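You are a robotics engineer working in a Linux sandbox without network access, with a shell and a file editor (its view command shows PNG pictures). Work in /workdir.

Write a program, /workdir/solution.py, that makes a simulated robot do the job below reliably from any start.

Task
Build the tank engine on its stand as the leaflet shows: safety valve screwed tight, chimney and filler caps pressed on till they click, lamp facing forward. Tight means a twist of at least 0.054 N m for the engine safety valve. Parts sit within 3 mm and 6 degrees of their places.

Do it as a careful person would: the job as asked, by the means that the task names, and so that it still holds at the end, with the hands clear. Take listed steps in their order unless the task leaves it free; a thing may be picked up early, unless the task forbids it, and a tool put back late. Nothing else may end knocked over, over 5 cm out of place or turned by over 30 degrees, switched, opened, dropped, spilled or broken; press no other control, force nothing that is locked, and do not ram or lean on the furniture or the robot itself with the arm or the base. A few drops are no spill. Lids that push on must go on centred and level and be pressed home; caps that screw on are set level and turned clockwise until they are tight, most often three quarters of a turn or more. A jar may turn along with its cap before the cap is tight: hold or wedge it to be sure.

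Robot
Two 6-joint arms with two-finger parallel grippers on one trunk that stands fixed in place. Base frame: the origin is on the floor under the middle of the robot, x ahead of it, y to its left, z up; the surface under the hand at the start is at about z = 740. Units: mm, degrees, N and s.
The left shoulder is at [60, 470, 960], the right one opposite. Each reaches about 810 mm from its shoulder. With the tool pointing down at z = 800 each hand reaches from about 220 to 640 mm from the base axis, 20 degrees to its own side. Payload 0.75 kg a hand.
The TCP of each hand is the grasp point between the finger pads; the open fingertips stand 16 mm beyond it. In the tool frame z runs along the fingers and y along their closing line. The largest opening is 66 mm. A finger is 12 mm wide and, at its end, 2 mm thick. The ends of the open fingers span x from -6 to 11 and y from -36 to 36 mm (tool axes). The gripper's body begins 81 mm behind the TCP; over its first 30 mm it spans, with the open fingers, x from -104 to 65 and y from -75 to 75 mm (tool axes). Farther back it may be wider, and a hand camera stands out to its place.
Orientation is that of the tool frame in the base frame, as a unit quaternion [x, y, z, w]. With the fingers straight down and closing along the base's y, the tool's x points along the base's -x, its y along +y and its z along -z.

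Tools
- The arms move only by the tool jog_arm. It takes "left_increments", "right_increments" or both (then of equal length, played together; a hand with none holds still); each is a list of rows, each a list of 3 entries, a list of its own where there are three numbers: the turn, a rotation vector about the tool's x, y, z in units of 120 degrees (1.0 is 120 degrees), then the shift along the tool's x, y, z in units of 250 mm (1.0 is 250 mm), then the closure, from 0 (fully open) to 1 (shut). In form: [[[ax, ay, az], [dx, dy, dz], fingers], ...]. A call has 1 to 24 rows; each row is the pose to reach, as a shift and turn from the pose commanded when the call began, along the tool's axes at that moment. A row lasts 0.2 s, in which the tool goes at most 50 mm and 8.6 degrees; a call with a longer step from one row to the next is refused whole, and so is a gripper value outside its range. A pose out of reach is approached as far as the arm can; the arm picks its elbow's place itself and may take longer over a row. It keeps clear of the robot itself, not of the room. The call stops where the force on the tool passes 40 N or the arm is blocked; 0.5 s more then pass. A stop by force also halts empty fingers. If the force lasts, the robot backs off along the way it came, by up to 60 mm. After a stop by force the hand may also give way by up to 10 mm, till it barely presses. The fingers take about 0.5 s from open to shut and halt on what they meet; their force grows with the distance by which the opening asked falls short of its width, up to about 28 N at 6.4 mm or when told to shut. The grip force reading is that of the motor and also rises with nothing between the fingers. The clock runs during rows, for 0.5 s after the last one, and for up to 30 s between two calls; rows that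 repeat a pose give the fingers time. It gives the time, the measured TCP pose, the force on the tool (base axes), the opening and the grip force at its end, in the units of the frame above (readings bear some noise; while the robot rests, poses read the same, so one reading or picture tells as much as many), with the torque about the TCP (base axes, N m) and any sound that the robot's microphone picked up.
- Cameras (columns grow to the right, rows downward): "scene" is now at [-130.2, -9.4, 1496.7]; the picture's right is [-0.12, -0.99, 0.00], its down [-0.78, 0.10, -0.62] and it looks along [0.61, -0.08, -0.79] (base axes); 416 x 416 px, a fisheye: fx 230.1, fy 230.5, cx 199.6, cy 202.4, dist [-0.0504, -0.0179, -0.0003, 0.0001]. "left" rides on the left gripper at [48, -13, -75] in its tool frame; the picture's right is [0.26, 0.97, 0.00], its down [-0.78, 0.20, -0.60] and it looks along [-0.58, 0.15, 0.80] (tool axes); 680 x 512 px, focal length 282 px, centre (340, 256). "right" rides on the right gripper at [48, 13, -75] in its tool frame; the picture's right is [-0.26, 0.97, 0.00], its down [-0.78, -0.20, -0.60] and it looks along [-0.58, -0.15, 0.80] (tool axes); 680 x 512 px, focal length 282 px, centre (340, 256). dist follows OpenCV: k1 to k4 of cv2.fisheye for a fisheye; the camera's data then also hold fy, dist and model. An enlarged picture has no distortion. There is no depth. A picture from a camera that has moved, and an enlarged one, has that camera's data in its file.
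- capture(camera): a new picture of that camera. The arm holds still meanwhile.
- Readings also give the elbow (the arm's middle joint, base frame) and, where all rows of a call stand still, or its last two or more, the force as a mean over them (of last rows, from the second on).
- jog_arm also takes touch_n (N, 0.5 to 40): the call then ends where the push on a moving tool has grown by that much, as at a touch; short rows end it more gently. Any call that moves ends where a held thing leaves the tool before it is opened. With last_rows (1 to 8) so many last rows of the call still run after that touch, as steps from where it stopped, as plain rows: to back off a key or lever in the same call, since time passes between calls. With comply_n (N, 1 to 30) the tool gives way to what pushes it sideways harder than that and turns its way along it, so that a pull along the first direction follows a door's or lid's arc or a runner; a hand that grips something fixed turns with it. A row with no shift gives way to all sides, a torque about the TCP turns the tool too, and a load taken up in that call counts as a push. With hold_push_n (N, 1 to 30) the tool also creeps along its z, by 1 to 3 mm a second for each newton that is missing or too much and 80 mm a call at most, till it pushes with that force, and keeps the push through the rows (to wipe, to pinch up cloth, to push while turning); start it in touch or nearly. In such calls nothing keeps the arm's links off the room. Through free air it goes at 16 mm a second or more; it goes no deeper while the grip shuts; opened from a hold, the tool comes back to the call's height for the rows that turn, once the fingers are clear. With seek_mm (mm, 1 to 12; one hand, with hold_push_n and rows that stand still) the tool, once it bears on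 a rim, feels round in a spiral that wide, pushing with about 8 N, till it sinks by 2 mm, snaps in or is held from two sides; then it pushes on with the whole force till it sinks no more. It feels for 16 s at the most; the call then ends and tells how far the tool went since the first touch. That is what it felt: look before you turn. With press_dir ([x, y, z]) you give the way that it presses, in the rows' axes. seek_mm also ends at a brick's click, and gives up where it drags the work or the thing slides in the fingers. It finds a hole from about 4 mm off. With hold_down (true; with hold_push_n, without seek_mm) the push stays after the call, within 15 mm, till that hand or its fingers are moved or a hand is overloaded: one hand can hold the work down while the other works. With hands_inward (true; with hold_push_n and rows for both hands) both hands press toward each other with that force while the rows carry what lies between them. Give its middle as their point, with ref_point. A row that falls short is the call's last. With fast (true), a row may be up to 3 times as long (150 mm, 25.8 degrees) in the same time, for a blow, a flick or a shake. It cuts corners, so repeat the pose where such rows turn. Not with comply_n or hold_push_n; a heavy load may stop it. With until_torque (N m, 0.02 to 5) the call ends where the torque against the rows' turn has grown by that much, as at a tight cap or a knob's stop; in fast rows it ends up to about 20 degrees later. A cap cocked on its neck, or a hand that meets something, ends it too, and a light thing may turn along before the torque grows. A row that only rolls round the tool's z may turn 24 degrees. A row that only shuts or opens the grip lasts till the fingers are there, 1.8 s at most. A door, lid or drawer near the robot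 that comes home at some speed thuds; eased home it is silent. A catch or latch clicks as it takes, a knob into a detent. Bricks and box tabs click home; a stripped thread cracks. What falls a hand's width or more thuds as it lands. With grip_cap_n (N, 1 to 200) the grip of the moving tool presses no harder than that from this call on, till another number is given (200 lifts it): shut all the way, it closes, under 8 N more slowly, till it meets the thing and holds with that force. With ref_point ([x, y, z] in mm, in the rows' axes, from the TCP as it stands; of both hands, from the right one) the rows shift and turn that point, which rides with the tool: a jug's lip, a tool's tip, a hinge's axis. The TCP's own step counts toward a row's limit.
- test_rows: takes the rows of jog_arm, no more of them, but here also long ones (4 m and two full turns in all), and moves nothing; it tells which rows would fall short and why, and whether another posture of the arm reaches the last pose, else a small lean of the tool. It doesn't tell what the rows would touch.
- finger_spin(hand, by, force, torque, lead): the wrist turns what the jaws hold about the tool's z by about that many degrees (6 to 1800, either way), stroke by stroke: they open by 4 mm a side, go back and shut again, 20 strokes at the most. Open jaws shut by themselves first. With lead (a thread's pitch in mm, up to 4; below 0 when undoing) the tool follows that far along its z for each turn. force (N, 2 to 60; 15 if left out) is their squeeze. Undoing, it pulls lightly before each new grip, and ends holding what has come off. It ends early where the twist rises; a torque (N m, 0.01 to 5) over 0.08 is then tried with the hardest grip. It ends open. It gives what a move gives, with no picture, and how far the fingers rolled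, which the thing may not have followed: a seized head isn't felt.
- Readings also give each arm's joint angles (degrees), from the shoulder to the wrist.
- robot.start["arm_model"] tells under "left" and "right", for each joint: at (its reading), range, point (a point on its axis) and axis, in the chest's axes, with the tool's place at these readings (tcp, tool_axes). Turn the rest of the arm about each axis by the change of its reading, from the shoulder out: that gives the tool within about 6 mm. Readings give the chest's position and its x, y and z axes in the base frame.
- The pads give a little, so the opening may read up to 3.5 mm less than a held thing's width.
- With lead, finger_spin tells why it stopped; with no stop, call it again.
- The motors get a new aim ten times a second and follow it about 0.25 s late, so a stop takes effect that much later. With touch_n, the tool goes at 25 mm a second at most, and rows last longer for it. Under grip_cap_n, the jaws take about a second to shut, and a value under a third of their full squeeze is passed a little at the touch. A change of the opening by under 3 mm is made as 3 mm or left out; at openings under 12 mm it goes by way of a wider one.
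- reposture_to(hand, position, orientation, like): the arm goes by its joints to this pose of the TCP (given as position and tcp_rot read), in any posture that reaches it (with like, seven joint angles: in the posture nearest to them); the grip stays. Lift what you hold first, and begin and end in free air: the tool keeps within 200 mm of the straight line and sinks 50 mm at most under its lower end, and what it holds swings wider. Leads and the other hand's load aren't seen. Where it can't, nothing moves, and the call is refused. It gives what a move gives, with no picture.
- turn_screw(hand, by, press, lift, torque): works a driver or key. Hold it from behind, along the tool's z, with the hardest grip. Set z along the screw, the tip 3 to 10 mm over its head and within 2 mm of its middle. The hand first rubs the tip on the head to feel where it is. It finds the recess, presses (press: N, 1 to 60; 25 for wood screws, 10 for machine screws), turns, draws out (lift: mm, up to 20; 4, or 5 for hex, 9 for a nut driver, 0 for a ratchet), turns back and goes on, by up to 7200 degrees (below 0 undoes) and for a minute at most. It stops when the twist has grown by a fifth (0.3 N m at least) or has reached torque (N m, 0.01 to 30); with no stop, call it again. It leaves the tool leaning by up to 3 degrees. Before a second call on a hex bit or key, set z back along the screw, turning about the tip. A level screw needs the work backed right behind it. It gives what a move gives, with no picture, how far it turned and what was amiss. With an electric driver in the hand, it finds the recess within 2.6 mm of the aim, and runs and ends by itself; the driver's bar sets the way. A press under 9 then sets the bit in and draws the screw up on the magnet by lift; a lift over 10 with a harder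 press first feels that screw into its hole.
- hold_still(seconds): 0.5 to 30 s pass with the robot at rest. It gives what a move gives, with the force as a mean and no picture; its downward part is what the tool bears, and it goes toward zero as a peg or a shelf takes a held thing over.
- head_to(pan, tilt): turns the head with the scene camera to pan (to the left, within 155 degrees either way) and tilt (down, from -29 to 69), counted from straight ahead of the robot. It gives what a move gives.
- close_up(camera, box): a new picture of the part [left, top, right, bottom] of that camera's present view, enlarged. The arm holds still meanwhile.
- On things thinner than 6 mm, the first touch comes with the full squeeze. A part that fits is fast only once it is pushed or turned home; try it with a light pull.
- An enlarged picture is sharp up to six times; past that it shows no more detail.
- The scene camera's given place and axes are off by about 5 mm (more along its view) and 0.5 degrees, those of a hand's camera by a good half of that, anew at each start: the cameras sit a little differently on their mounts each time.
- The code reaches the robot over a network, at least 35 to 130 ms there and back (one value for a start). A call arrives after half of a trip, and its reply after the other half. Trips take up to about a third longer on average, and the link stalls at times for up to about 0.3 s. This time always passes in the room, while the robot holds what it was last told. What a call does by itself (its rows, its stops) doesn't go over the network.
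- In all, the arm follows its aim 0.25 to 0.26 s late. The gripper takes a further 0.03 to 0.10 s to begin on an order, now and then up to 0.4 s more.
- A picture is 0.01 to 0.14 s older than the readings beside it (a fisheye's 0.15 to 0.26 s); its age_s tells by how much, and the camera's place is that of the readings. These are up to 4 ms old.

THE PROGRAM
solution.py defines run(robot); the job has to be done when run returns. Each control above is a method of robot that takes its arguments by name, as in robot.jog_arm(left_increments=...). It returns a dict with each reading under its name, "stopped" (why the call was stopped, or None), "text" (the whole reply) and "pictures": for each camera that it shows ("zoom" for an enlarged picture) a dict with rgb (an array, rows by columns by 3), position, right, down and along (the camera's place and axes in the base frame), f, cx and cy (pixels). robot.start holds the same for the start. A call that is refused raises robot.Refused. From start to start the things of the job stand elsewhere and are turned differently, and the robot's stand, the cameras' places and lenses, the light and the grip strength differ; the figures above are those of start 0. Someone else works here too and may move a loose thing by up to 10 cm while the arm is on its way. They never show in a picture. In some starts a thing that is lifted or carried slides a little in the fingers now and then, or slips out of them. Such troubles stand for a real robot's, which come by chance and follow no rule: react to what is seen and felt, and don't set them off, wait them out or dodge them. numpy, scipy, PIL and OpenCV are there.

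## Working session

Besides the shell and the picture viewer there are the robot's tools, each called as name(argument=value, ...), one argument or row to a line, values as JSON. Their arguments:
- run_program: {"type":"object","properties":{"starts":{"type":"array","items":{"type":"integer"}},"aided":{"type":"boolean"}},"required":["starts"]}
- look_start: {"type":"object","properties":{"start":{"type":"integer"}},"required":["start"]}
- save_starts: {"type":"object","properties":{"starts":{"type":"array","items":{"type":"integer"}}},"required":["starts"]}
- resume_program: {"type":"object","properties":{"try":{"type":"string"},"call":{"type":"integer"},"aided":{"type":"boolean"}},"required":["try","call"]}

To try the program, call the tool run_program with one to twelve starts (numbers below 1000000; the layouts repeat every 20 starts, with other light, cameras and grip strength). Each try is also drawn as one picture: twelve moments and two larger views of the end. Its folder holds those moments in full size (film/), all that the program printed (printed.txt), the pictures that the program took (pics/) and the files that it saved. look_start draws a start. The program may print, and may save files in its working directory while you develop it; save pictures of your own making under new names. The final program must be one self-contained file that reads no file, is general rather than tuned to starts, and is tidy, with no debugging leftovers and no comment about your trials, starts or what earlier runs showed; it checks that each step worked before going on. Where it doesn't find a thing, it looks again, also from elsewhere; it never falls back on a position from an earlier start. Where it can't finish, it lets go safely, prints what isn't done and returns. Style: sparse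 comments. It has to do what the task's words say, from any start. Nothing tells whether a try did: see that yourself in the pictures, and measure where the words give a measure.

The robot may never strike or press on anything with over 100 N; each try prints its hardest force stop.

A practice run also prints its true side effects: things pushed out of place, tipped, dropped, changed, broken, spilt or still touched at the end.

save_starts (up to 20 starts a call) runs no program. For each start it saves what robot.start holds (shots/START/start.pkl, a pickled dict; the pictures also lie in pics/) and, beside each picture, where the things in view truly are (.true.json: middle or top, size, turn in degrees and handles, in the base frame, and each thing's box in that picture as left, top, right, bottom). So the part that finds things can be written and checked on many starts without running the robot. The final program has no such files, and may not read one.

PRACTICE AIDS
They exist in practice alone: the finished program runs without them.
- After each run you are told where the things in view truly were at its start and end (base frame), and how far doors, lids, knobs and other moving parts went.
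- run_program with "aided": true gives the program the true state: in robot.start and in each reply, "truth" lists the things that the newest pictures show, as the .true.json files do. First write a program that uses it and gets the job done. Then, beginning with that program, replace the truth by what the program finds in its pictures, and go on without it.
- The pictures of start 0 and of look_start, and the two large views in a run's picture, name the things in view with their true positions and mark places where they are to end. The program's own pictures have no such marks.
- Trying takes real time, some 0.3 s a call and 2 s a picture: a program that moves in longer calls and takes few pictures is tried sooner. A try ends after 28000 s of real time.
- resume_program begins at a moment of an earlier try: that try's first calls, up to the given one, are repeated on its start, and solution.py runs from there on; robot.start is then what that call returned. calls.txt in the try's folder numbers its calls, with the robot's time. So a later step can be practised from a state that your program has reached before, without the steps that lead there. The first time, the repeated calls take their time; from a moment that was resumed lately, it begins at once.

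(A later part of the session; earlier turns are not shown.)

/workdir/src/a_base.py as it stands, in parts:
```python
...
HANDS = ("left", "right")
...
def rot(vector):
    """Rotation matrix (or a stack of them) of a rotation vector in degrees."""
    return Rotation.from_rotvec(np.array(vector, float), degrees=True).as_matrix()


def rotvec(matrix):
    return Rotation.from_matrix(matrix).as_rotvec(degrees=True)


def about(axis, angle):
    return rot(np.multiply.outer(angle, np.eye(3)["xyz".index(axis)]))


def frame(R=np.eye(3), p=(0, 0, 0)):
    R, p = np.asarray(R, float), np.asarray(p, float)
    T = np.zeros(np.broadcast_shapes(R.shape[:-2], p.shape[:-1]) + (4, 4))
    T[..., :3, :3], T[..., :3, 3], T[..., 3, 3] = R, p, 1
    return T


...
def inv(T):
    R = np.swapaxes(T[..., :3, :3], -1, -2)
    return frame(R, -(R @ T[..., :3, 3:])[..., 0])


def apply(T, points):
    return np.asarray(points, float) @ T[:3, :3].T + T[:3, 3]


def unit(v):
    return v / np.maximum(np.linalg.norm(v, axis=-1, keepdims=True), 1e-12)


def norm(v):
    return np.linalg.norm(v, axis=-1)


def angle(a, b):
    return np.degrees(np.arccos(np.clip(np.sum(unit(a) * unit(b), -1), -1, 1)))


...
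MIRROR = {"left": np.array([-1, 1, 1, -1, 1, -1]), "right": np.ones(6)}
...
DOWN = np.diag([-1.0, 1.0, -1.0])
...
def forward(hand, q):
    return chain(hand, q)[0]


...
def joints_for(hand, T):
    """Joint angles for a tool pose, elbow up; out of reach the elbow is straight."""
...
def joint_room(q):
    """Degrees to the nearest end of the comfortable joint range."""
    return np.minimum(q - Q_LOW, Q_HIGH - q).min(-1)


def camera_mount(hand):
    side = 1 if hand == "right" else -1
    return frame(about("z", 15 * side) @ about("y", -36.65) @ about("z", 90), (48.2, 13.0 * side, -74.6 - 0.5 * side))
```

```bash
cd /workdir; cat > dev/exp.py <<'EOF'
import sys,pickle,time,json
sys.path.insert(0,'/workdir/src')
from a_base import *
np.set_printoptions(linewidth=200,suppress=True,precision=2)
class X:
    def __init__(s,robot):
        s.robot=robot; s.r=robot.start; s.cmd={h:s.pose(h) for h in HANDS}; s.g={'left':0.,'right':0.}; s.log=[]
    def pose(s,h): return frame(Rotation.from_quat(s.r[h+'_tcp_rot']).as_matrix(),s.r[h+'_position'])
    def q(s,h): return np.array(s.r[h+'_joint angles'])[[0,1,3,4,5,6]]*MIRROR[h]
    def play(s,h,Ts,**kw):
        for i in range(0,len(Ts),20):
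            rel=inv(s.cmd[h])@np.array(Ts[i:i+20])
            rows=[[(rotvec(D[:3,:3])/120).tolist(),(D[:3,3]/250).tolist(),s.g[h]] for D in rel]
            s.r=s.robot.jog_arm(**{h+'_increments':rows},**kw); s.cmd[h]=Ts[i:i+20][-1]
            if s.r['stopped'] or 'out of reach' in s.r['text']: print('STOP',s.r['stopped'],s.r['text'][-500:])
        return s.r
    def moveq(s,h,q,hold=2,zmin=865,**kw):
        q0=joints_for(h,s.cmd[h]); t=np.linspace(0,1,200)[:,None]
        Ts=forward(h,q0+(q-q0)*t); Ts[:,2,3]=np.maximum(Ts[:,2,3],min(zmin,Ts[0,2,3],Ts[-1,2,3]))
        D=inv(Ts[:-1])@Ts[1:]; c=np.r_[0,np.cumsum(np.maximum(norm(D[:,:3,3])/42,norm(rotvec(D[:,:3,:3]))/8))]
        n=int(c[-1])+1; idx=np.minimum(np.searchsorted(c,np.arange(1,n+1)*c[-1]/n-1e-9),199)
        return s.play(h,list(Ts[idx])+[Ts[-1]]*hold,**kw)
    def move(s,h,T,**kw): return s.moveq(h,joints_for(h,T),**kw)
    def line(s,h,T,v=20,hold=1,**kw):
        D=inv(s.cmd[h])@T; r=rotvec(D[:3,:3]); n=int(max(norm(D[:3,3])/v,norm(r)/7))+1
        return s.play(h,[s.cmd[h]@frame(rot(r*k/n),D[:3,3]*k/n) for k in range(1,n+1)]+[T]*hold,**kw)
    def grip(s,h,width,n=3,**kw):
        s.g[h]=float(np.clip(1-width/66,0,1)); return s.play(h,[s.cmd[h]]*n,**kw)
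    def hold(s,t): s.r=s.robot.hold_still(seconds=t)
    def snap(s,h,tag='',box=None):
        r=s.robot.capture(camera=h) if box is None else s.robot.close_up(camera=h,box=[int(b) for b in box])
        pic=r['pictures'][h if box is None else 'zoom']
        s.log.append(dict(tag=tag,h=h,pic=pic,r={k:v for k,v in s.r.items() if k not in('pictures','truth')},cmd=s.cmd.get(h),truth=r.get('truth'),box=box))
        return pic
    def save(s): pickle.dump(s.log,open('log.pkl','wb'))
def free(uv,h):
    u,v=uv[...,0],uv[...,1]
    if h=='left': u=680-u
    return (v>30)&(u>50)&(u<630)&((v<150)|((u>285)&(u<400+(v-150)*.3)&(v<440)))
def viewpose(h,p,az,el,q0,rng,dmin=130):
    d=np.array([np.cos(np.radians(az))*np.cos(np.radians(el)),np.sin(np.radians(az))*np.cos(np.radians(el)),np.sin(np.radians(el))])
    n=4000; dist=rng.uniform(dmin,400,n); dd=unit(d+rng.normal(0,.1,(n,3))); c=p+dd*dist[:,None]
    R=about('z',rng.uniform(-180,180,n))@rot(rng.normal(0,18,(n,3))*[1,1,0])@DOWN
    M=camera_mount(h); T=frame(R,c-R@M[:3,3]); C=T@M
    x=np.einsum('nji,nj->ni',C[:,:3,:3],p-c); uv=x[:,:2]/x[:,2:]*281.8+[340,256]
    q=joints_for(h,T)
    ok=(x[:,2]>0)&free(uv,h)&(joint_room(q)>0)&(T[:,2,3]>868)&(c[:,2]>895)&(T[:,0,3]<650)&(c[:,0]<650)&(T[:,0,3]>220)&(R[:,2,2]<-.75)
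    if not ok.any(): return None
    cost=dist/100+angle(dd,d)/8+np.abs(q-q0).max(1)/100; cost[~ok]=1e9
    i=cost.argmin(); return q[i]
def survey(x,h,targets,rng):
    jobs=[]
    for name,p,rad,dirs in targets:
        for az,el in dirs:
            q=viewpose(h,np.array(p,float),az,el,joints_for(h,x.cmd[h])*[1,1,1,1,1,0],rng,max(130,rad*2.5))
            if q is None: print('no view',name,az,el)
            else: jobs.append((q,name))
    while jobs:
        q0=joints_for(h,x.cmd[h]); i=np.argmin([np.abs((q-q0)*[2,2,1,1,1,1]).max() for q,n in jobs]); q,name=jobs.pop(i)
        x.moveq(h,q,hold=4); x.snap(h,'base'); C=x.pose(h)@camera_mount(h)
        for n,p,rad,dirs in targets:
            c=apply(inv(C),p); uv=c[:2]/c[2]*281.8+[340,256]
            if n==name or (c[2]>0 and free(uv,h) and norm(c)<230 and rad<70):
                hh=np.clip((rad+norm(c)*.06)/c[2]*281.8*(norm(c)/c[2])**.5,43,256); hw=hh*680/512
                u=np.clip(uv[0],hw,680-hw); v=np.clip(uv[1],hh,512-hh)
                if hh<230: x.snap(h,n,[u-hw,v-hh,u+hw,v+hh])
EOF
cat > solution.py <<'EOF'
import sys; sys.path.insert(0,'/workdir/dev')
from exp import *
def run(robot):
    x=X(robot); rng=np.random.default_rng(0)
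    x.move('left',frame(DOWN,[300,450,1000]))
    A=lambda a0,el=35:[(a0,el),(a0+90,el),(a0+180,el),(a0+270,el),(a0,85)]
    survey(x,'right',[('stand',(530,-180,760),130,[(180,40),(-90,40),(180,85)]),
      ('standF',(530,-100,760),55,[(180,30),(-90,50)]),('standR',(530,-260,760),55,[(180,30),(0,60),(-90,30)]),
      ('chassis',(400,-178,770),130,[(180,50),(0,35),(-90,40),(180,85)]),
      ('chassisF',(405,-100,770),55,[(0,25),(90,30),(180,85)]),('chassisR',(395,-260,770),55,[(0,25),(-90,30),(180,85)]),
      ('cab',(585,-380,791),58,[(170,35),(-110,35),(90,35),(180,80)]),('roof',(331,-453,761),52,[(0,22),(90,22),(45,80)]),
      ('bunker',(429,-582,749),36,A(82)),('gas',(602,-607,753),27,[(88,30),(-92,30),(180,70)]),('steam',(532,-557,762),18,[(180,20),(90,50)]),
      ('sand',(368,-346,760),16,[(0,20),(-90,50)]),('toolbox',(398,-414,758),19,[(0,25),(90,25),(0,80)]),
      ('chimney',(654,-212,755),26,[(180,30),(-96,45)]),('cap',(653,-319,746),12,[(150,35)]),
      ('lamp',(613,-113,761),15,[(160,30),(-110,30)]),('smokebox',(623,-64,784),42,[(-102,30),(170,30),(200,60)])],rng)
    x.move('right',frame(DOWN,[300,-450,1000]))
    survey(x,'left',[('wheel1',(385,136,771),38,[(180,30),(90,25),(0,80)]),('wheel2',(321,-2,765),38,[(30,30),(115,30)]),
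      ('tank1',(449,44,767),56,[(147,30),(57,30),(90,80)]),('tank2',(485,161,767),56,[(44,30),(134,30),(224,30)]),
      ('boiler',(635,210,779),62,[(133,25),(223,25),(170,45),(180,70),(80,35)]),('valve',(665,92,748),18,[(110,45),(170,40)]),
      ('smokebox',(623,-64,784),42,[(90,30),(130,35)])],rng)
    x.save(); print(len(x.log))
EOF
```

```text
(no output)
```

run_program(
  starts=[0],
  aided=true,
)

```text
start 0: the program ran to its end; ended at 208 s after 226 calls; force stops 0; side effects: none; picture: runs/008_start0/film.png
truly, at the start (base frame, mm): wheelset middle [385.0, 136.0, 771.0], turned -90.0 degrees; wheelset middle [321.0, -2.0, 765.0], turned -65.0 degrees; engine chassis middle [400.0, -178.0, 770.0], turned -94.0 degrees; side tank middle [449.0, 44.0, 767.0], turned 57.0 degrees; side tank middle [485.0, 161.0, 767.0], turned 134.0 degrees; smokebox middle [623.0, -64.0, 784.0], turned 78.0 degrees; engine boiler middle [635.0, 210.0, 779.0], turned 43.0 degrees; gas tank middle [602.0, -607.0, 753.0], turned 178.0 degrees; engine cab middle [585.0, -380.0, 791.0], turned -94.0 degrees; coal bunker middle [429.0, -582.0, 749.0], turned 82.0 degrees; cab roof middle [331.0, -453.0, 761.0], turned 179.0 degrees; steam dome middle [532.0, -557.0, 762.0], turned -95.0 degrees; sand dome middle [368.0, -346.0, 760.0], turned -92.0 degrees; head lamp middle [613.0, -113.0, 761.0], turned 154.0 degrees; footplate toolbox middle [398.0, -414.0, 758.0], turned -180.0 degrees; engine safety valve middle [665.0, 92.0, 748.0], turned -167.0 degrees
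truly, at the end (base frame, mm): wheelset middle [385.0, 136.0, 771.0], turned -90.0 degrees; wheelset middle [321.0, -2.0, 765.0], turned -65.0 degrees; engine chassis middle [400.0, -178.0, 770.0], turned -94.0 degrees; side tank middle [449.0, 44.0, 767.0], turned 57.0 degrees; side tank middle [485.0, 161.0, 767.0], turned 134.0 degrees; smokebox middle [623.0, -64.0, 784.0], turned 78.0 degrees; engine boiler middle [635.0, 210.0, 779.0], turned 43.0 degrees; gas tank middle [602.0, -607.0, 753.0], turned 178.0 degrees; engine cab middle [583.0, -437.0, 771.0], turned -103.0 degrees; coal bunker middle [429.0, -582.0, 749.0], turned 82.0 degrees; cab roof middle [331.0, -453.0, 761.0], turned 179.0 degrees; steam dome middle [532.0, -557.0, 762.0], turned -95.0 degrees; sand dome middle [368.0, -346.0, 760.0], turned -92.0 degrees; footplate toolbox middle [398.0, -414.0, 758.0], turned -180.0 degrees; engine safety valve middle [665.0, 92.0, 748.0], turned -167.0 degrees; engine chimney middle [654.0, -212.0, 755.0], turned -5.0 degrees
no view chassisF 0 25
no view chassisF 90 30
no view gas -92 30
no view toolbox 0 25
158
```

```bash
cd /workdir; cat > dev/sheet.py <<'EOF'
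import pickle,sys,cv2,numpy as np
def sheet(ims,out,cols=4,w=400,labels=None):
    o=[]
    for i,im in enumerate(ims):
        im=cv2.resize(im,(w,int(w*512/680)),interpolation=cv2.INTER_AREA).copy()
        if labels: cv2.putText(im,str(labels[i]),(3,16),0,.55,(255,255,0),2)
        o.append(im)
    while len(o)%cols: o.append(o[0]*0)
    cv2.imwrite(out,np.vstack([np.hstack(o[i:i+cols]) for i in range(0,len(o),cols)])[:,:,::-1])
def upright(pic):
    d=np.array([pic['right'][2],pic['down'][2]]); a=np.degrees(np.arctan2(d[0],-d[1]))
    return pic['rgb'][::-1,::-1] if abs(a)>90 else pic['rgb']
if __name__=='__main__':
    L=pickle.load(open(sys.argv[1],'rb')); tags=sys.argv[2].split(','); cols=int(sys.argv[3]); w=int(sys.argv[4])
    I=[i for t in tags for i,l in enumerate(L) if l['tag']==t or str(i)==t]
    sheet([upright(L[i]['pic']) for i in I],'v/a.png',cols,w,['%d %s'%(i,L[i]['tag']) for i in I])
EOF
python3 -c "
import pickle,collections
L=pickle.load(open('runs/008_start0/log.pkl','rb'))
D=collections.defaultdict(list)
for i,l in enumerate(L): D[l['tag']].append(i)
for k in D:
    if k!='base': print(k,D[k])
"; python3 dev/sheet.py runs/008_start0/log.pkl chassisF,chassisR,chassis,standF,standR 4 400
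```

```text
roof [1, 15, 99, 102, 111]
sand [2, 25, 37, 57, 108]
bunker [4, 56, 62, 92, 95, 103]
cab [6, 35, 50, 68, 71, 110]
toolbox [7, 38, 58, 106]
chassisF [9, 14, 18]
standR [11, 20, 23, 41, 47, 52, 85, 90]
cap [12, 44, 69, 83]
standF [17, 40, 74, 77]
chimney [21, 82]
chassisR [24, 33, 86, 97, 105]
stand [27]
chassis [29, 31, 60, 88]
smokebox [45, 75, 80, 122, 128]
lamp [48, 78]
steam [53, 66, 93, 100]
gas [64, 72]
tank2 [113, 138, 141, 143, 153]
boiler [115, 117, 130, 133, 135, 157]
valve [118, 126, 131]
tank1 [120, 124, 149, 152]
wheel1 [137, 147, 151, 155]
wheel2 [140, 145]
```

View /workdir/v/a.png

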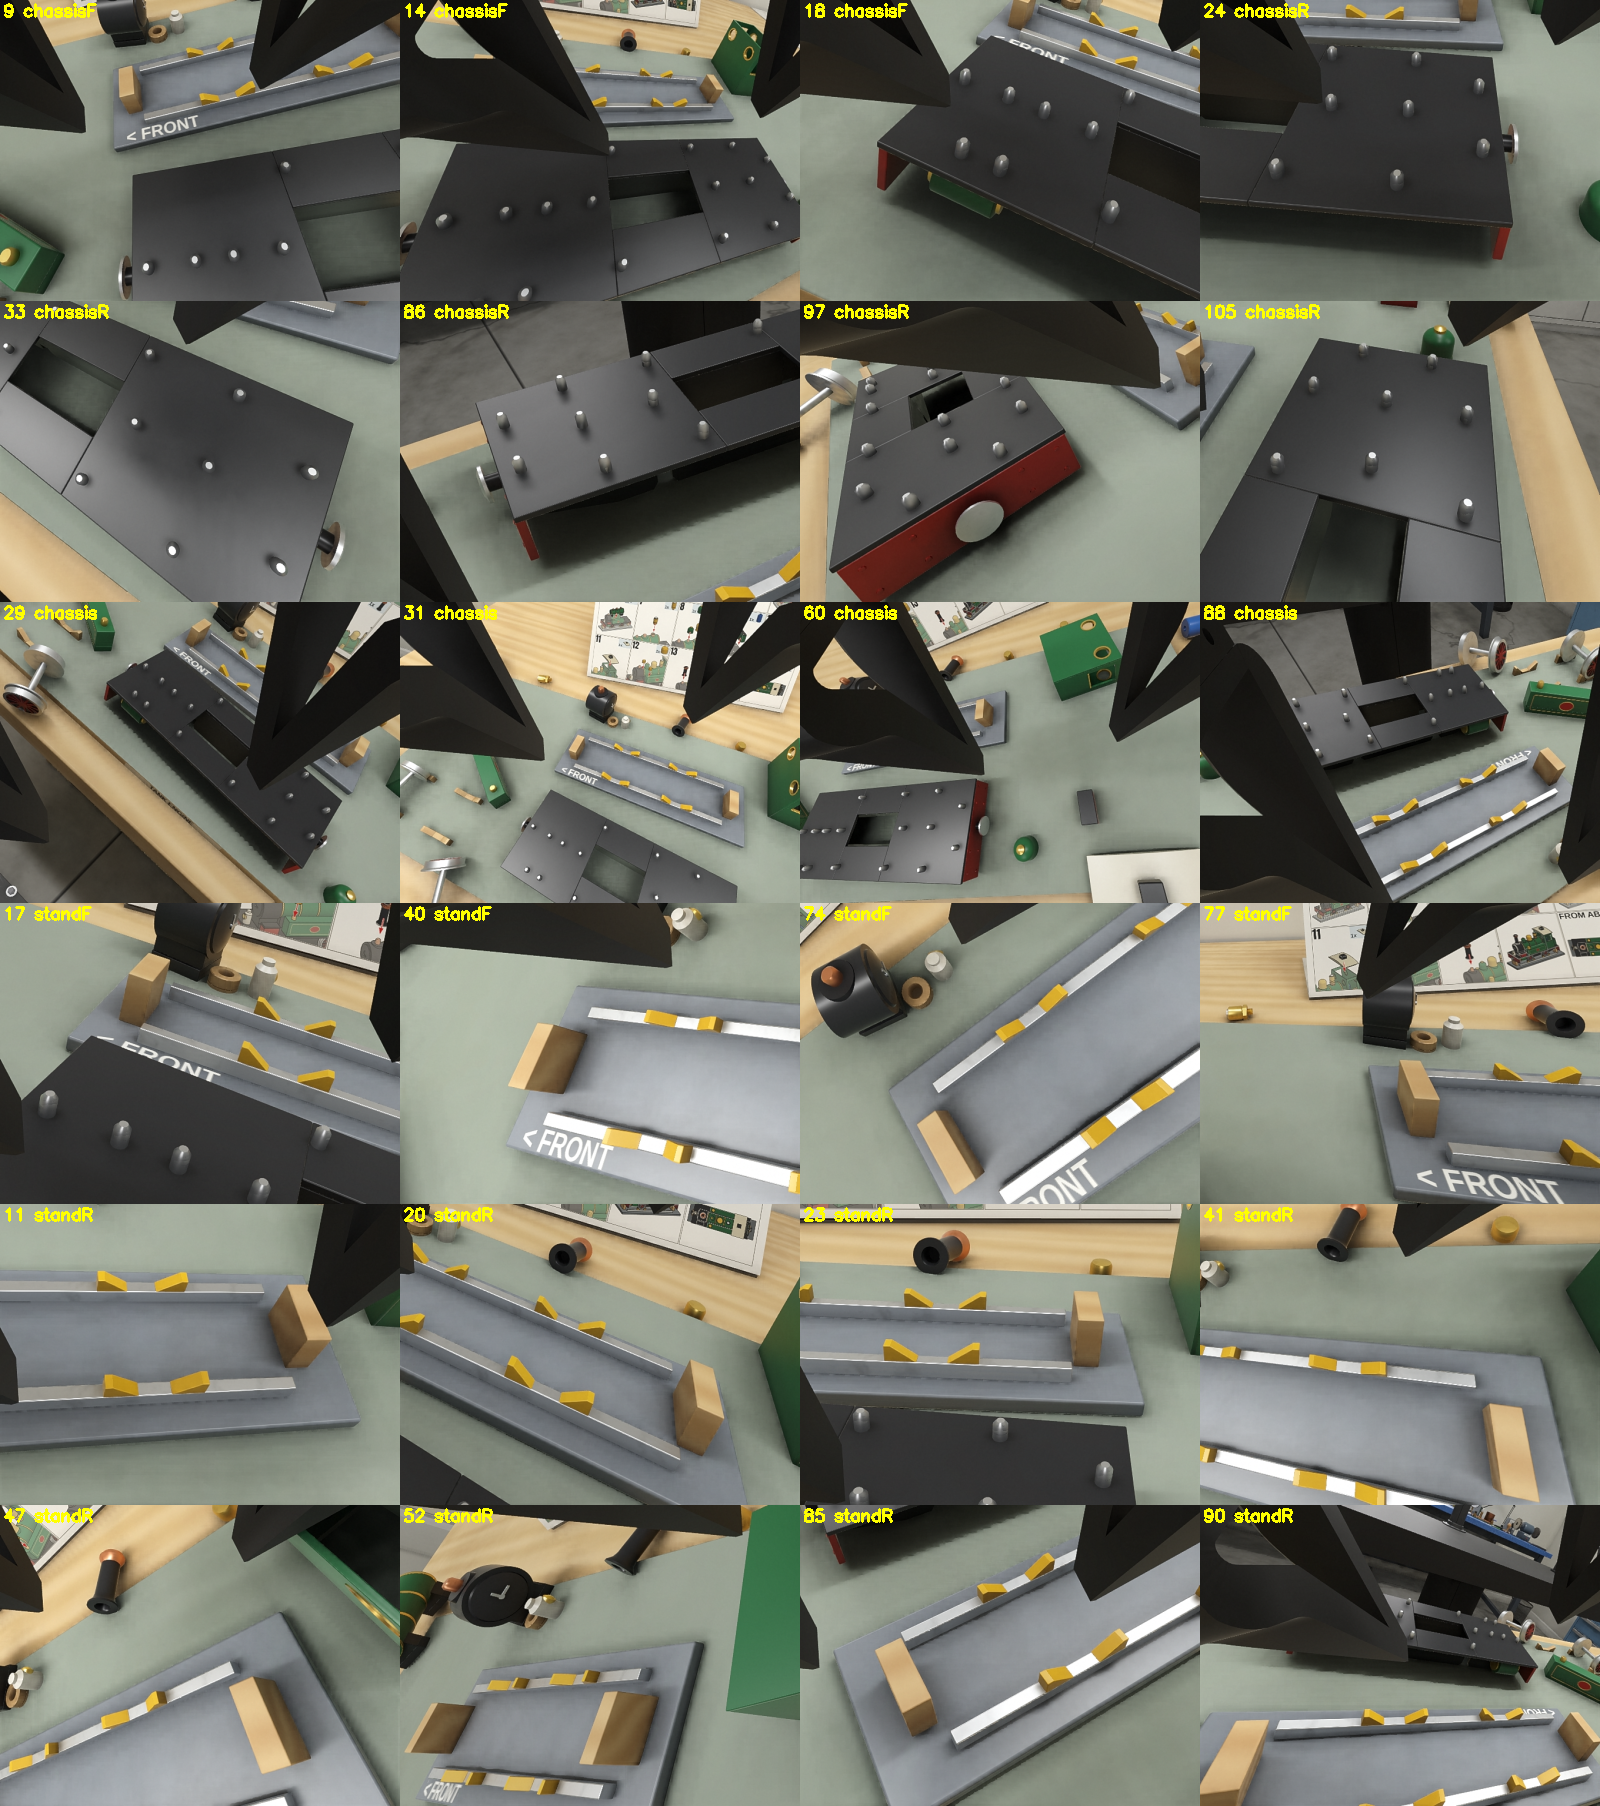

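```bash
cd /workdir; python3 dev/sheet.py runs/008_start0/log.pkl 1,15,99,111,2,37,4,56,62,95,6,35,50,68,71,110,7,58,12,83,21,82,45,75,80,122,128,48,78,53 5 340; cp v/a.png v/b.png;  python3 dev/sheet.py runs/008_start0/log.pkl 64,72,113,138,141,153,115,117,130,133,135,157,118,126,131,137,147,151,140,145 5 340
```

```text
(no output)
```

View /workdir/v/b.png

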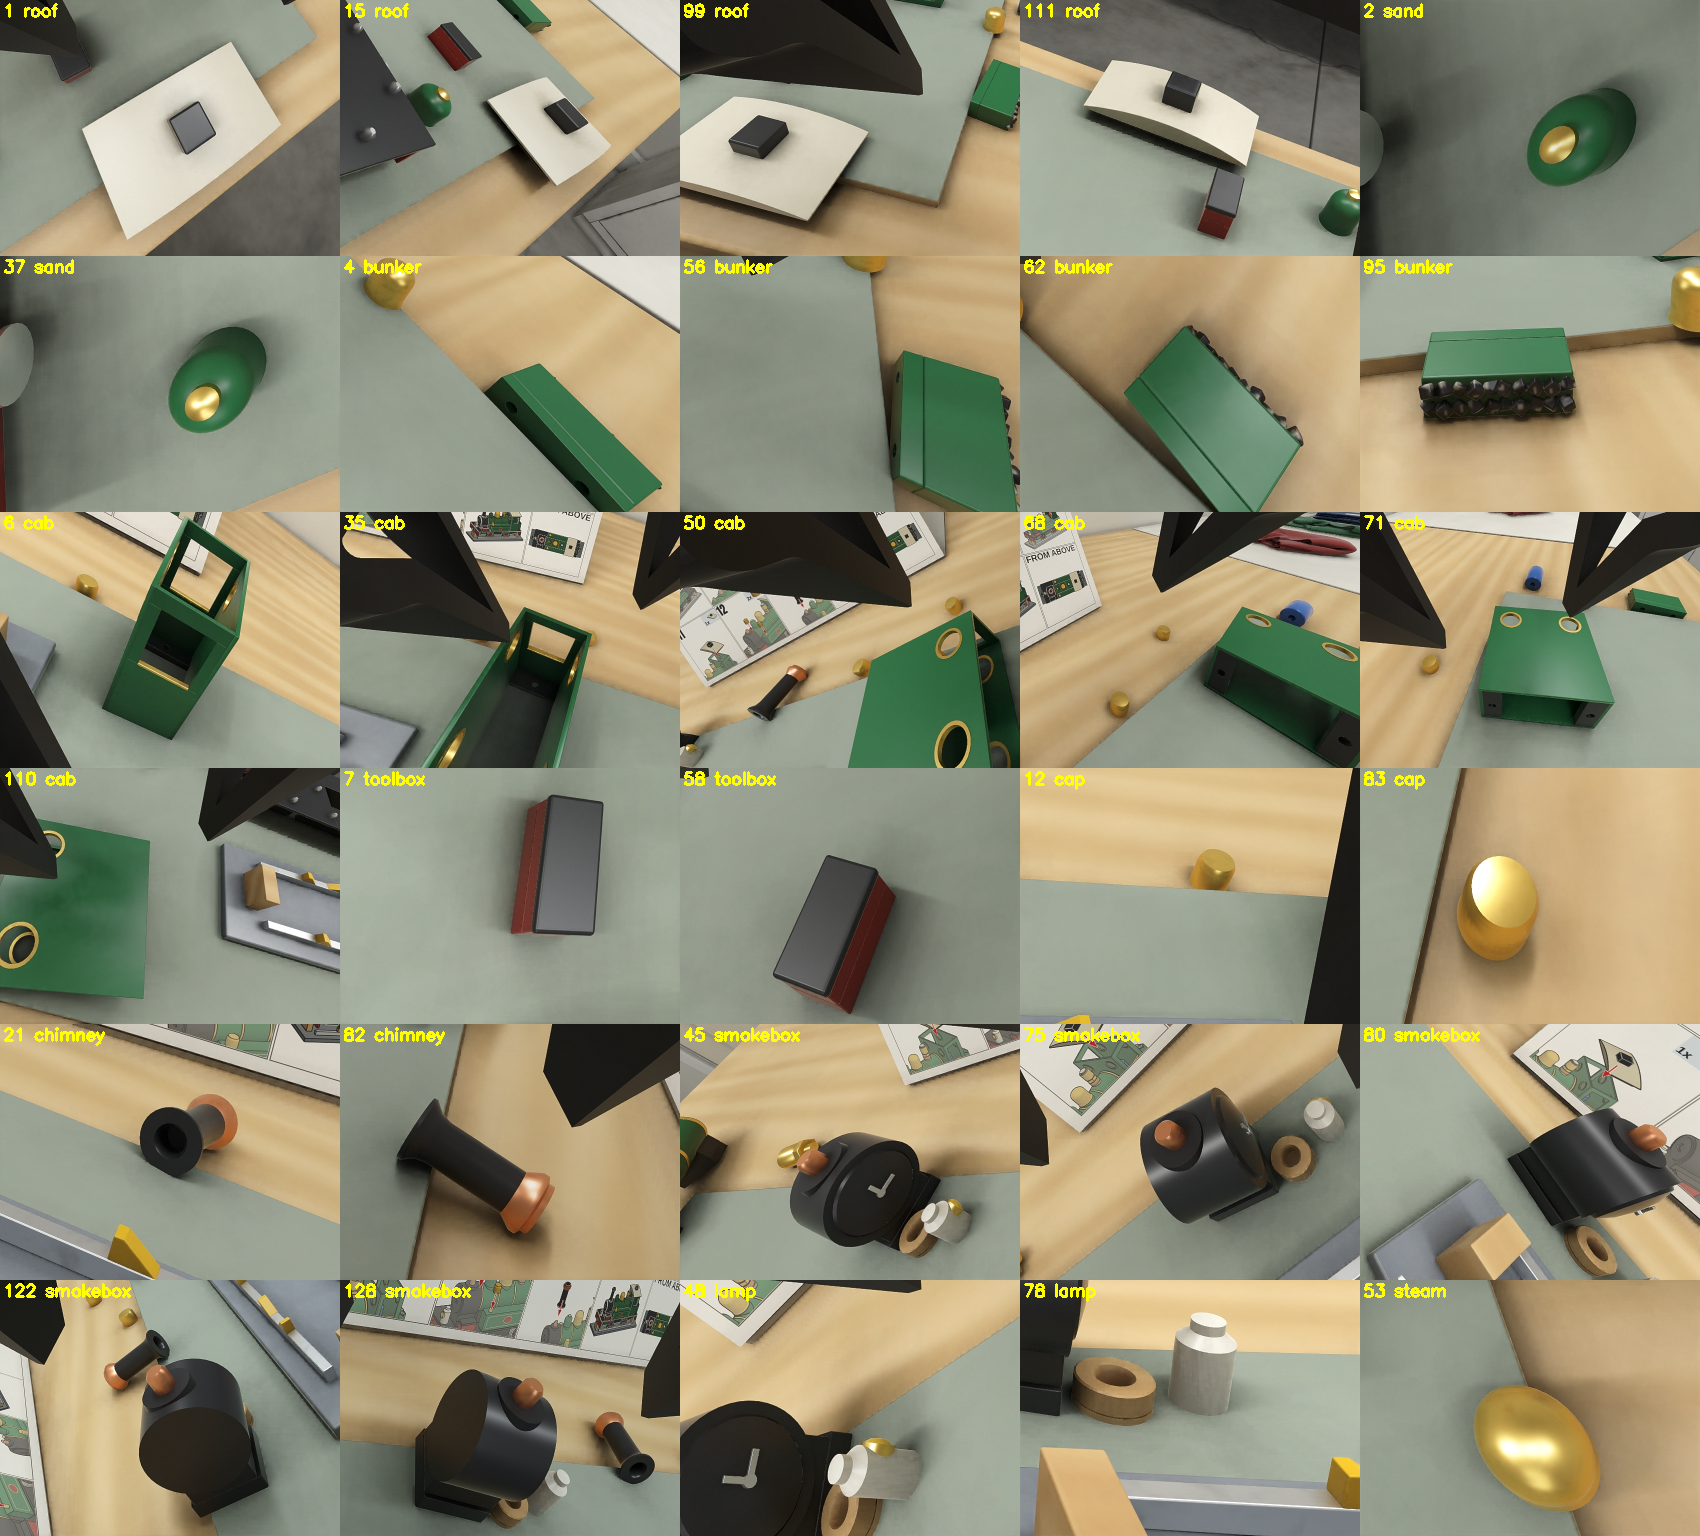

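View /workdir/v/a.png

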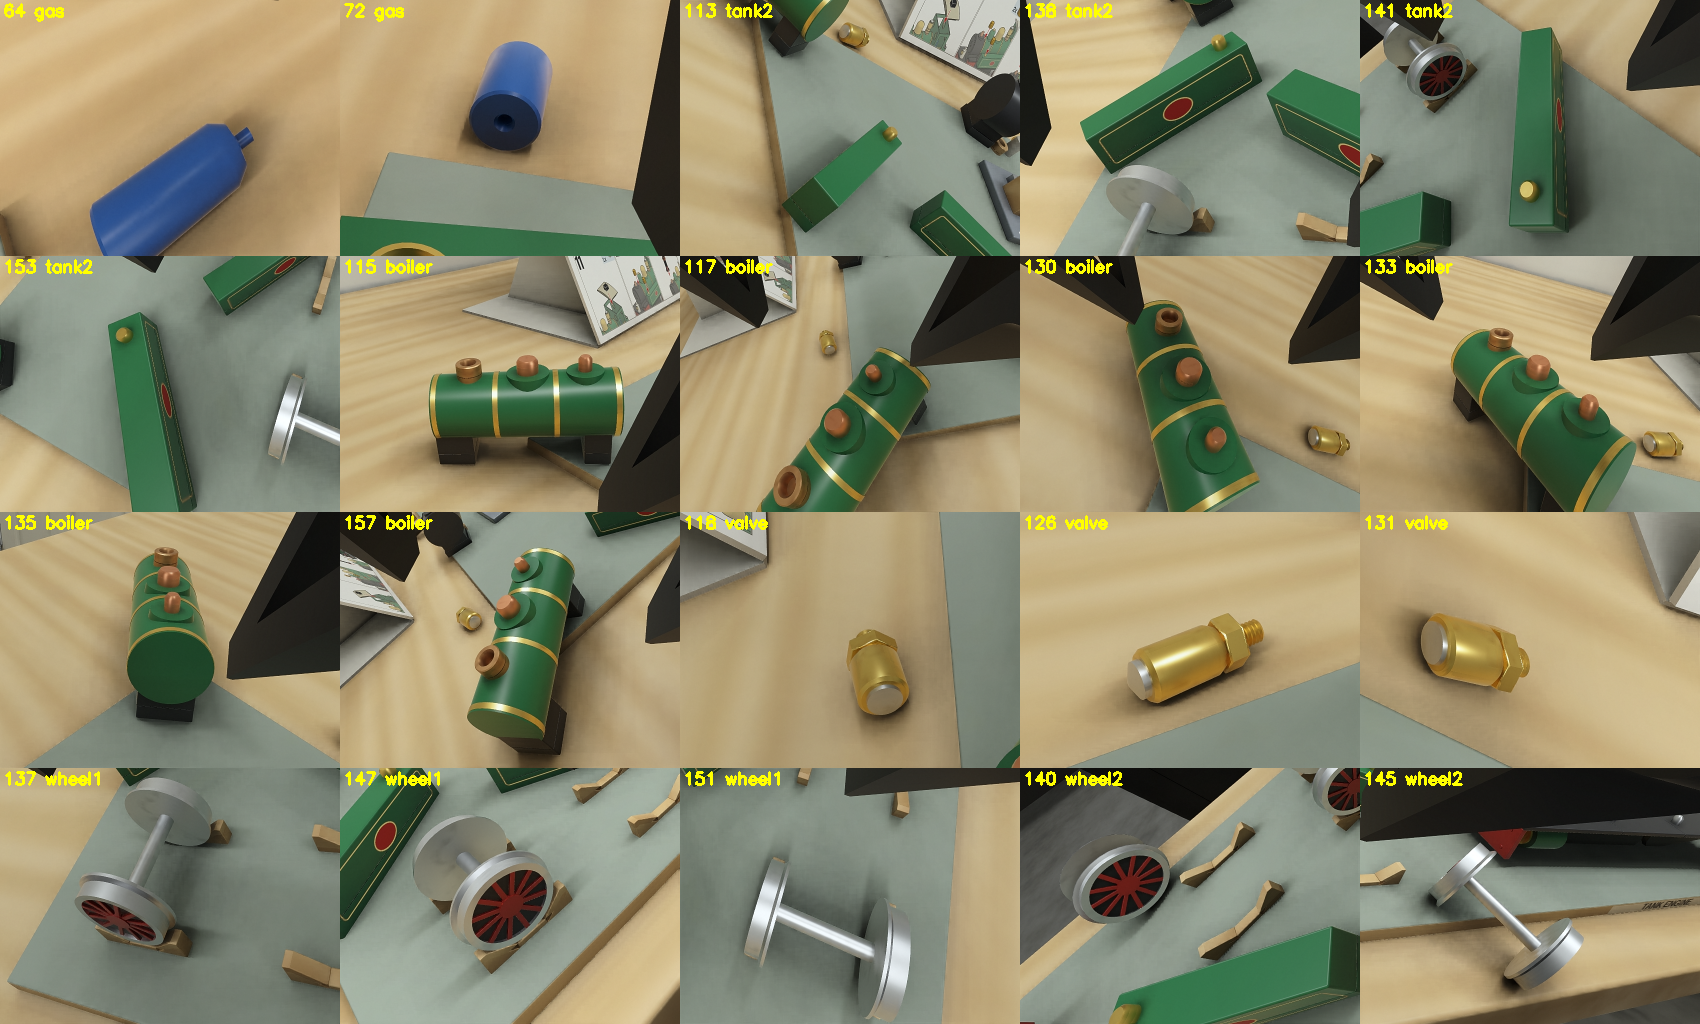

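```bash
cd /workdir
cat > src/b_shape.py <<'EOF'
from a_base import *


# ---------------------------------------------------------------- shapes made of convex pieces

def box(x0, x1, y0, y1, z0, z1):
    return np.array([(x, y, z) for x in (x0, x1) for y in (y0, y1) for z in (z0, z1)], float)


def lathe(profile, at=(0, 0, 0), axis="z", sides=28):
    """Corners of a body of revolution; the profile lists (radius, place along the axis)."""
    a = 2 * np.pi * np.arange(sides) / sides
    grow = 1 + (np.pi / sides) ** 2 / 6 if sides > 8 else 1
    p = np.array([(grow * r * np.cos(t), grow * r * np.sin(t), h) for r, h in profile for t in (a if r else [0])])
    return np.roll(p, {"z": 0, "x": 1, "y": 2}[axis], 1) + at


def prism(outline, lo, hi, axis="y"):
    """Corners of an outline drawn out along an axis."""
    return np.array([np.insert(np.array(p, float), "xyz".index(axis), h) for p in outline for h in (lo, hi)])


class Shape:
    """A union of convex pieces, each given by its corners and its paint."""

    def __init__(self, pieces, bevel=0.0):
        self.corners = np.vstack([corners for corners, _ in pieces])
        self.paints = np.array([paint for _, paint in pieces])
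        self.planes, self.balls, self.triangles = [], [], []
        ends, sides, owner, first = [], [], [], 0
        for k, (corners, _) in enumerate(pieces):
            hull = ConvexHull(corners)
            normals = hull.equations[:, :3]
            self.planes.append(np.unique(hull.equations.round(5) + 0.0, axis=0))
            middle = (corners.min(0) + corners.max(0)) / 2
            self.balls.append(np.r_[middle, norm(corners - middle).max()])
            self.triangles.append((corners[hull.simplices], normals))
            for c in range(3):
                other = hull.neighbors[:, c]
                keep = (other > np.arange(len(other))) & (np.sum(normals * normals[other], 1) < 0.99999)
                ends.append(np.delete(hull.simplices[keep], c, 1) + first)
                sides.append(np.stack([normals[keep], normals[other[keep]]], 1))
                owner.append(np.full(keep.sum(), k))
            first += len(corners)
        self.balls = np.array(self.balls)
        self.low, self.high = self.corners.min(0), self.corners.max(0)
        self.middle = (self.low + self.high) / 2
        self.radius = norm(self.corners - self.middle).max()
        ends, sides, owner = np.vstack(ends), np.vstack(sides), np.concatenate(owner)
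        count = np.ceil(norm(self.corners[ends[:, 0]] - self.corners[ends[:, 1]]) / 12).astype(int)
        edge = np.repeat(np.arange(len(ends)), count)
        nth = np.arange(len(edge)) - np.repeat(np.cumsum(count) - count, count)
        self.ends, self.sides, self.owner = ends[edge], sides[edge], owner[edge]
        self.span = np.stack([nth, nth + 1], 1) / count[edge, None]
        self.sharp = np.sum(self.sides[:, 0] * self.sides[:, 1], 1) < 0.86
        a, b = self.corners[self.ends[:, 0]], self.corners[self.ends[:, 1]]
        self.segments = a[:, None] + (b - a)[:, None] * self.span[:, :, None]
        self.inset = -bevel * self.sides.sum(1) * (self.sharp & (norm(b - a) > 6))[:, None]
        self._skins = {}

    def depth(self, points, within=1e3):
        """Distance of points from the shape, below 0 inside; never too large."""
        out = np.full(len(points), float(within))
        for planes, ball in zip(self.planes, self.balls):
            near = np.flatnonzero(np.sum((points - ball[:3]) ** 2, 1) < (ball[3] + within) ** 2)
            if len(near):
                out[near] = np.minimum(out[near], (planes[:, :3] @ points[near].T + planes[:, 3:]).max(0))
        return out

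    def cast(self, eye, points):
        """How far along the rays from eye to points (1 at the point) the shape is met, and which piece."""
        rays = points - eye
        hit, piece = np.full(len(points), np.inf), np.full(len(points), -1)
        to = self.balls[:, :3] - eye
        along = to @ unit(rays).T
        near = np.sum(to * to, 1)[:, None] - np.maximum(along, 0) ** 2 < self.balls[:, 3:] ** 2
        for k in np.flatnonzero(near.any(1)):
            i = np.flatnonzero(near[k])
            planes = self.planes[k]
            rate = planes[:, :3] @ rays[i].T
            t = -(planes[:, :3] @ eye + planes[:, 3])[:, None] / np.where(np.abs(rate) < 1e-9, 1e-9, rate)
            enter = np.where(rate <= -1e-9, t, 0).max(0)
            good = (enter < np.where(rate > -1e-9, t, np.inf).min(0)) & (enter < hit[i])
            hit[i[good]], piece[i[good]] = enter[good], k
        return hit, piece

    def skin(self, count):
        """About so many even points of the outside, with their normals, pieces and the area of each."""
        if count not in self._skins:
            corners = np.vstack([t for t, _ in self.triangles])
            normals = np.vstack([n for _, n in self.triangles])
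            piece = np.concatenate([np.full(len(n), k) for k, (_, n) in enumerate(self.triangles)])
            area = np.cumsum(norm(np.cross(corners[:, 1] - corners[:, 0], corners[:, 2] - corners[:, 0])) / 2)
            k = np.arange(count) + 0.5
            i = np.searchsorted(area, k / count * area[-1])
            u = (k[:, None] * [0.7548777, 0.5698403]) % 1
            u = np.where(u.sum(1, keepdims=True) > 1, 1 - u, u)
            p = corners[i, 0] + np.einsum("nk,nkj->nj", u, corners[i, 1:] - corners[i, :1])
            out = self.depth(p + 0.05 * normals[i], 1) > 0
            self._skins[count] = p[out], normals[i][out], piece[i][out], area[-1] / count
        return self._skins[count]


class Body:
    def __init__(self, kind, shape, T):
        self.kind, self.shape, self.T = kind, shape, T

    @property
    def middle(self):
        return apply(self.T, self.shape.middle)

    def at(self, T):
        return Body(self.kind, self.shape, T)


def first_hit(eye, points, bodies):
    hit = np.full(len(points), np.inf)
    rays = unit(points - eye)
    for body in bodies:
        to = body.middle - eye
        i = np.flatnonzero(to @ to - np.maximum(rays @ to, 0) ** 2 < body.shape.radius ** 2)
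        if len(i):
            back = inv(body.T)
            hit[i] = np.minimum(hit[i], body.shape.cast(apply(back, eye), apply(back, points[i]))[0])
    return hit


def in_sight(eye, points, bodies, slack=0.4):
    return first_hit(eye, points, bodies) > 1 - slack / norm(points - eye)
EOF
cat > dev/view0.py <<'EOF'
import sys,pickle
sys.path.insert(0,'/workdir/src')
from b_shape import *
np.set_printoptions(linewidth=200,suppress=True,precision=2)
def campose(pic): return frame(Rotation.from_matrix(np.array([pic[k] for k in('right','down','along')]).T).as_matrix(),pic['position'])
def ortho(pic,C,origin,ex,ey,xr,yr,s=6,grid=10):
    X,Y=np.meshgrid(np.arange(xr[0],xr[1],1/s),np.arange(yr[1],yr[0],-1/s))
    P=np.array(origin)+X[...,None]*np.array(ex)+Y[...,None]*np.array(ey); c=apply(inv(C),P)
    im=cv2.remap(pic['rgb'],np.float32(c[...,0]/c[...,2]*pic['f']+pic['cx']-.5),np.float32(c[...,1]/c[...,2]*pic['f']+pic['cy']-.5),cv2.INTER_CUBIC)
    im=(255*(im/255.)**.7).astype(np.uint8); o=im.copy()
    for x in np.arange(np.ceil(xr[0]/grid)*grid,xr[1],grid):
        u=int(round((x-xr[0])*s)); cv2.line(o,(u,0),(u,o.shape[0]),(0,255,255),1); cv2.putText(im,'%d'%x,(u+1,10),0,.35,(255,0,255),1)
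    for y in np.arange(np.ceil(yr[0]/grid)*grid,yr[1],grid):
        v=int(round((yr[1]-y)*s)); cv2.line(o,(0,v),(o.shape[1],v),(0,255,255),1); cv2.putText(im,'%d'%y,(0,v-1),0,.35,(255,0,255),1)
    return cv2.addWeighted(im,.75,o,.25,0)
def save(im,f='v/a.png'): cv2.imwrite(f,im[:,:,::-1])
def stack(ims,axis=0):
    m=max(i.shape[1-axis] for i in ims)
    return np.concatenate([np.pad(i,[(0,0 if axis==0 else m-i.shape[0]),(0,m-i.shape[1] if axis==0 else 0),(0,0)]) for i in ims],axis)
EOF
python3 - <<'EOF'
import sys; sys.path.insert(0,'dev')
from view0 import *
from sheet import sheet
L=pickle.load(open('runs/008_start0/log.pkl','rb'))
ims=[]
for i in (31,88,60):
    im=cv2.resize(L[i]['pic']['rgb'],None,fx=1,fy=1); ims.append(im)
save(stack([stack(ims[:2],1)]))
EOF
```

```text
(no output)
```

View /workdir/v/a.png

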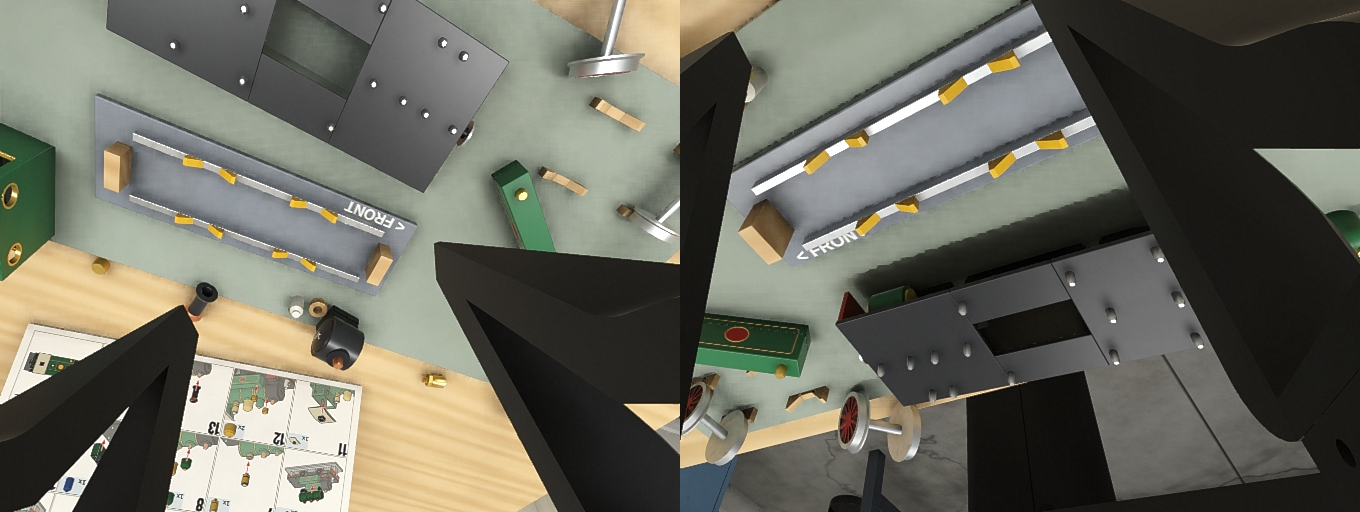

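```bash
cd /workdir; python3 - <<'EOF'
import sys; sys.path.insert(0,'dev')
from view0 import *
L=pickle.load(open('runs/008_start0/log.pkl','rb'))
pic=L[31]['pic']; C=campose(pic)
K=np.array([[pic['f'],0,pic['cx']],[0,pic['f'],pic['cy']],[0,0,1]])
P=np.array([[488,-320,756],[488,-40,756],[572,-40,756],[572,-320,756.]]); uv=np.array([[96,97],[418,224],[377,295],[96,197.]])
Ci=inv(C); ok,r,t=cv2.solvePnP(P,uv,K,None,np.radians(rotvec(Ci[:3,:3])),Ci[:3,3].copy(),True)
C2=inv(frame(rot(np.degrees(r.ravel())),t.ravel())); print(C2[:3,3]-C[:3,3],rotvec(C2[:3,:3]@C[:3,:3].T))
a=ortho(pic,C2,(530,-180,763),(0,1,0),(-1,0,0),(-150,150),(-50,50),5)
ex=about('z',86)[:,0]; ey=about('z',86)[:,1]
b=ortho(pic,C2,(400,-178,783),ex,ey,(-150,150),(-55,55),5)
pic=L[60]['pic'];c=ortho(pic,campose(pic),(400,-178,783),ex,ey,(-150,150),(-55,55),5)
save(stack([a,b,c]))
EOF
```

```text
[-7.28  1.02  2.27] [ 3.66 -0.29 -0.87]
```

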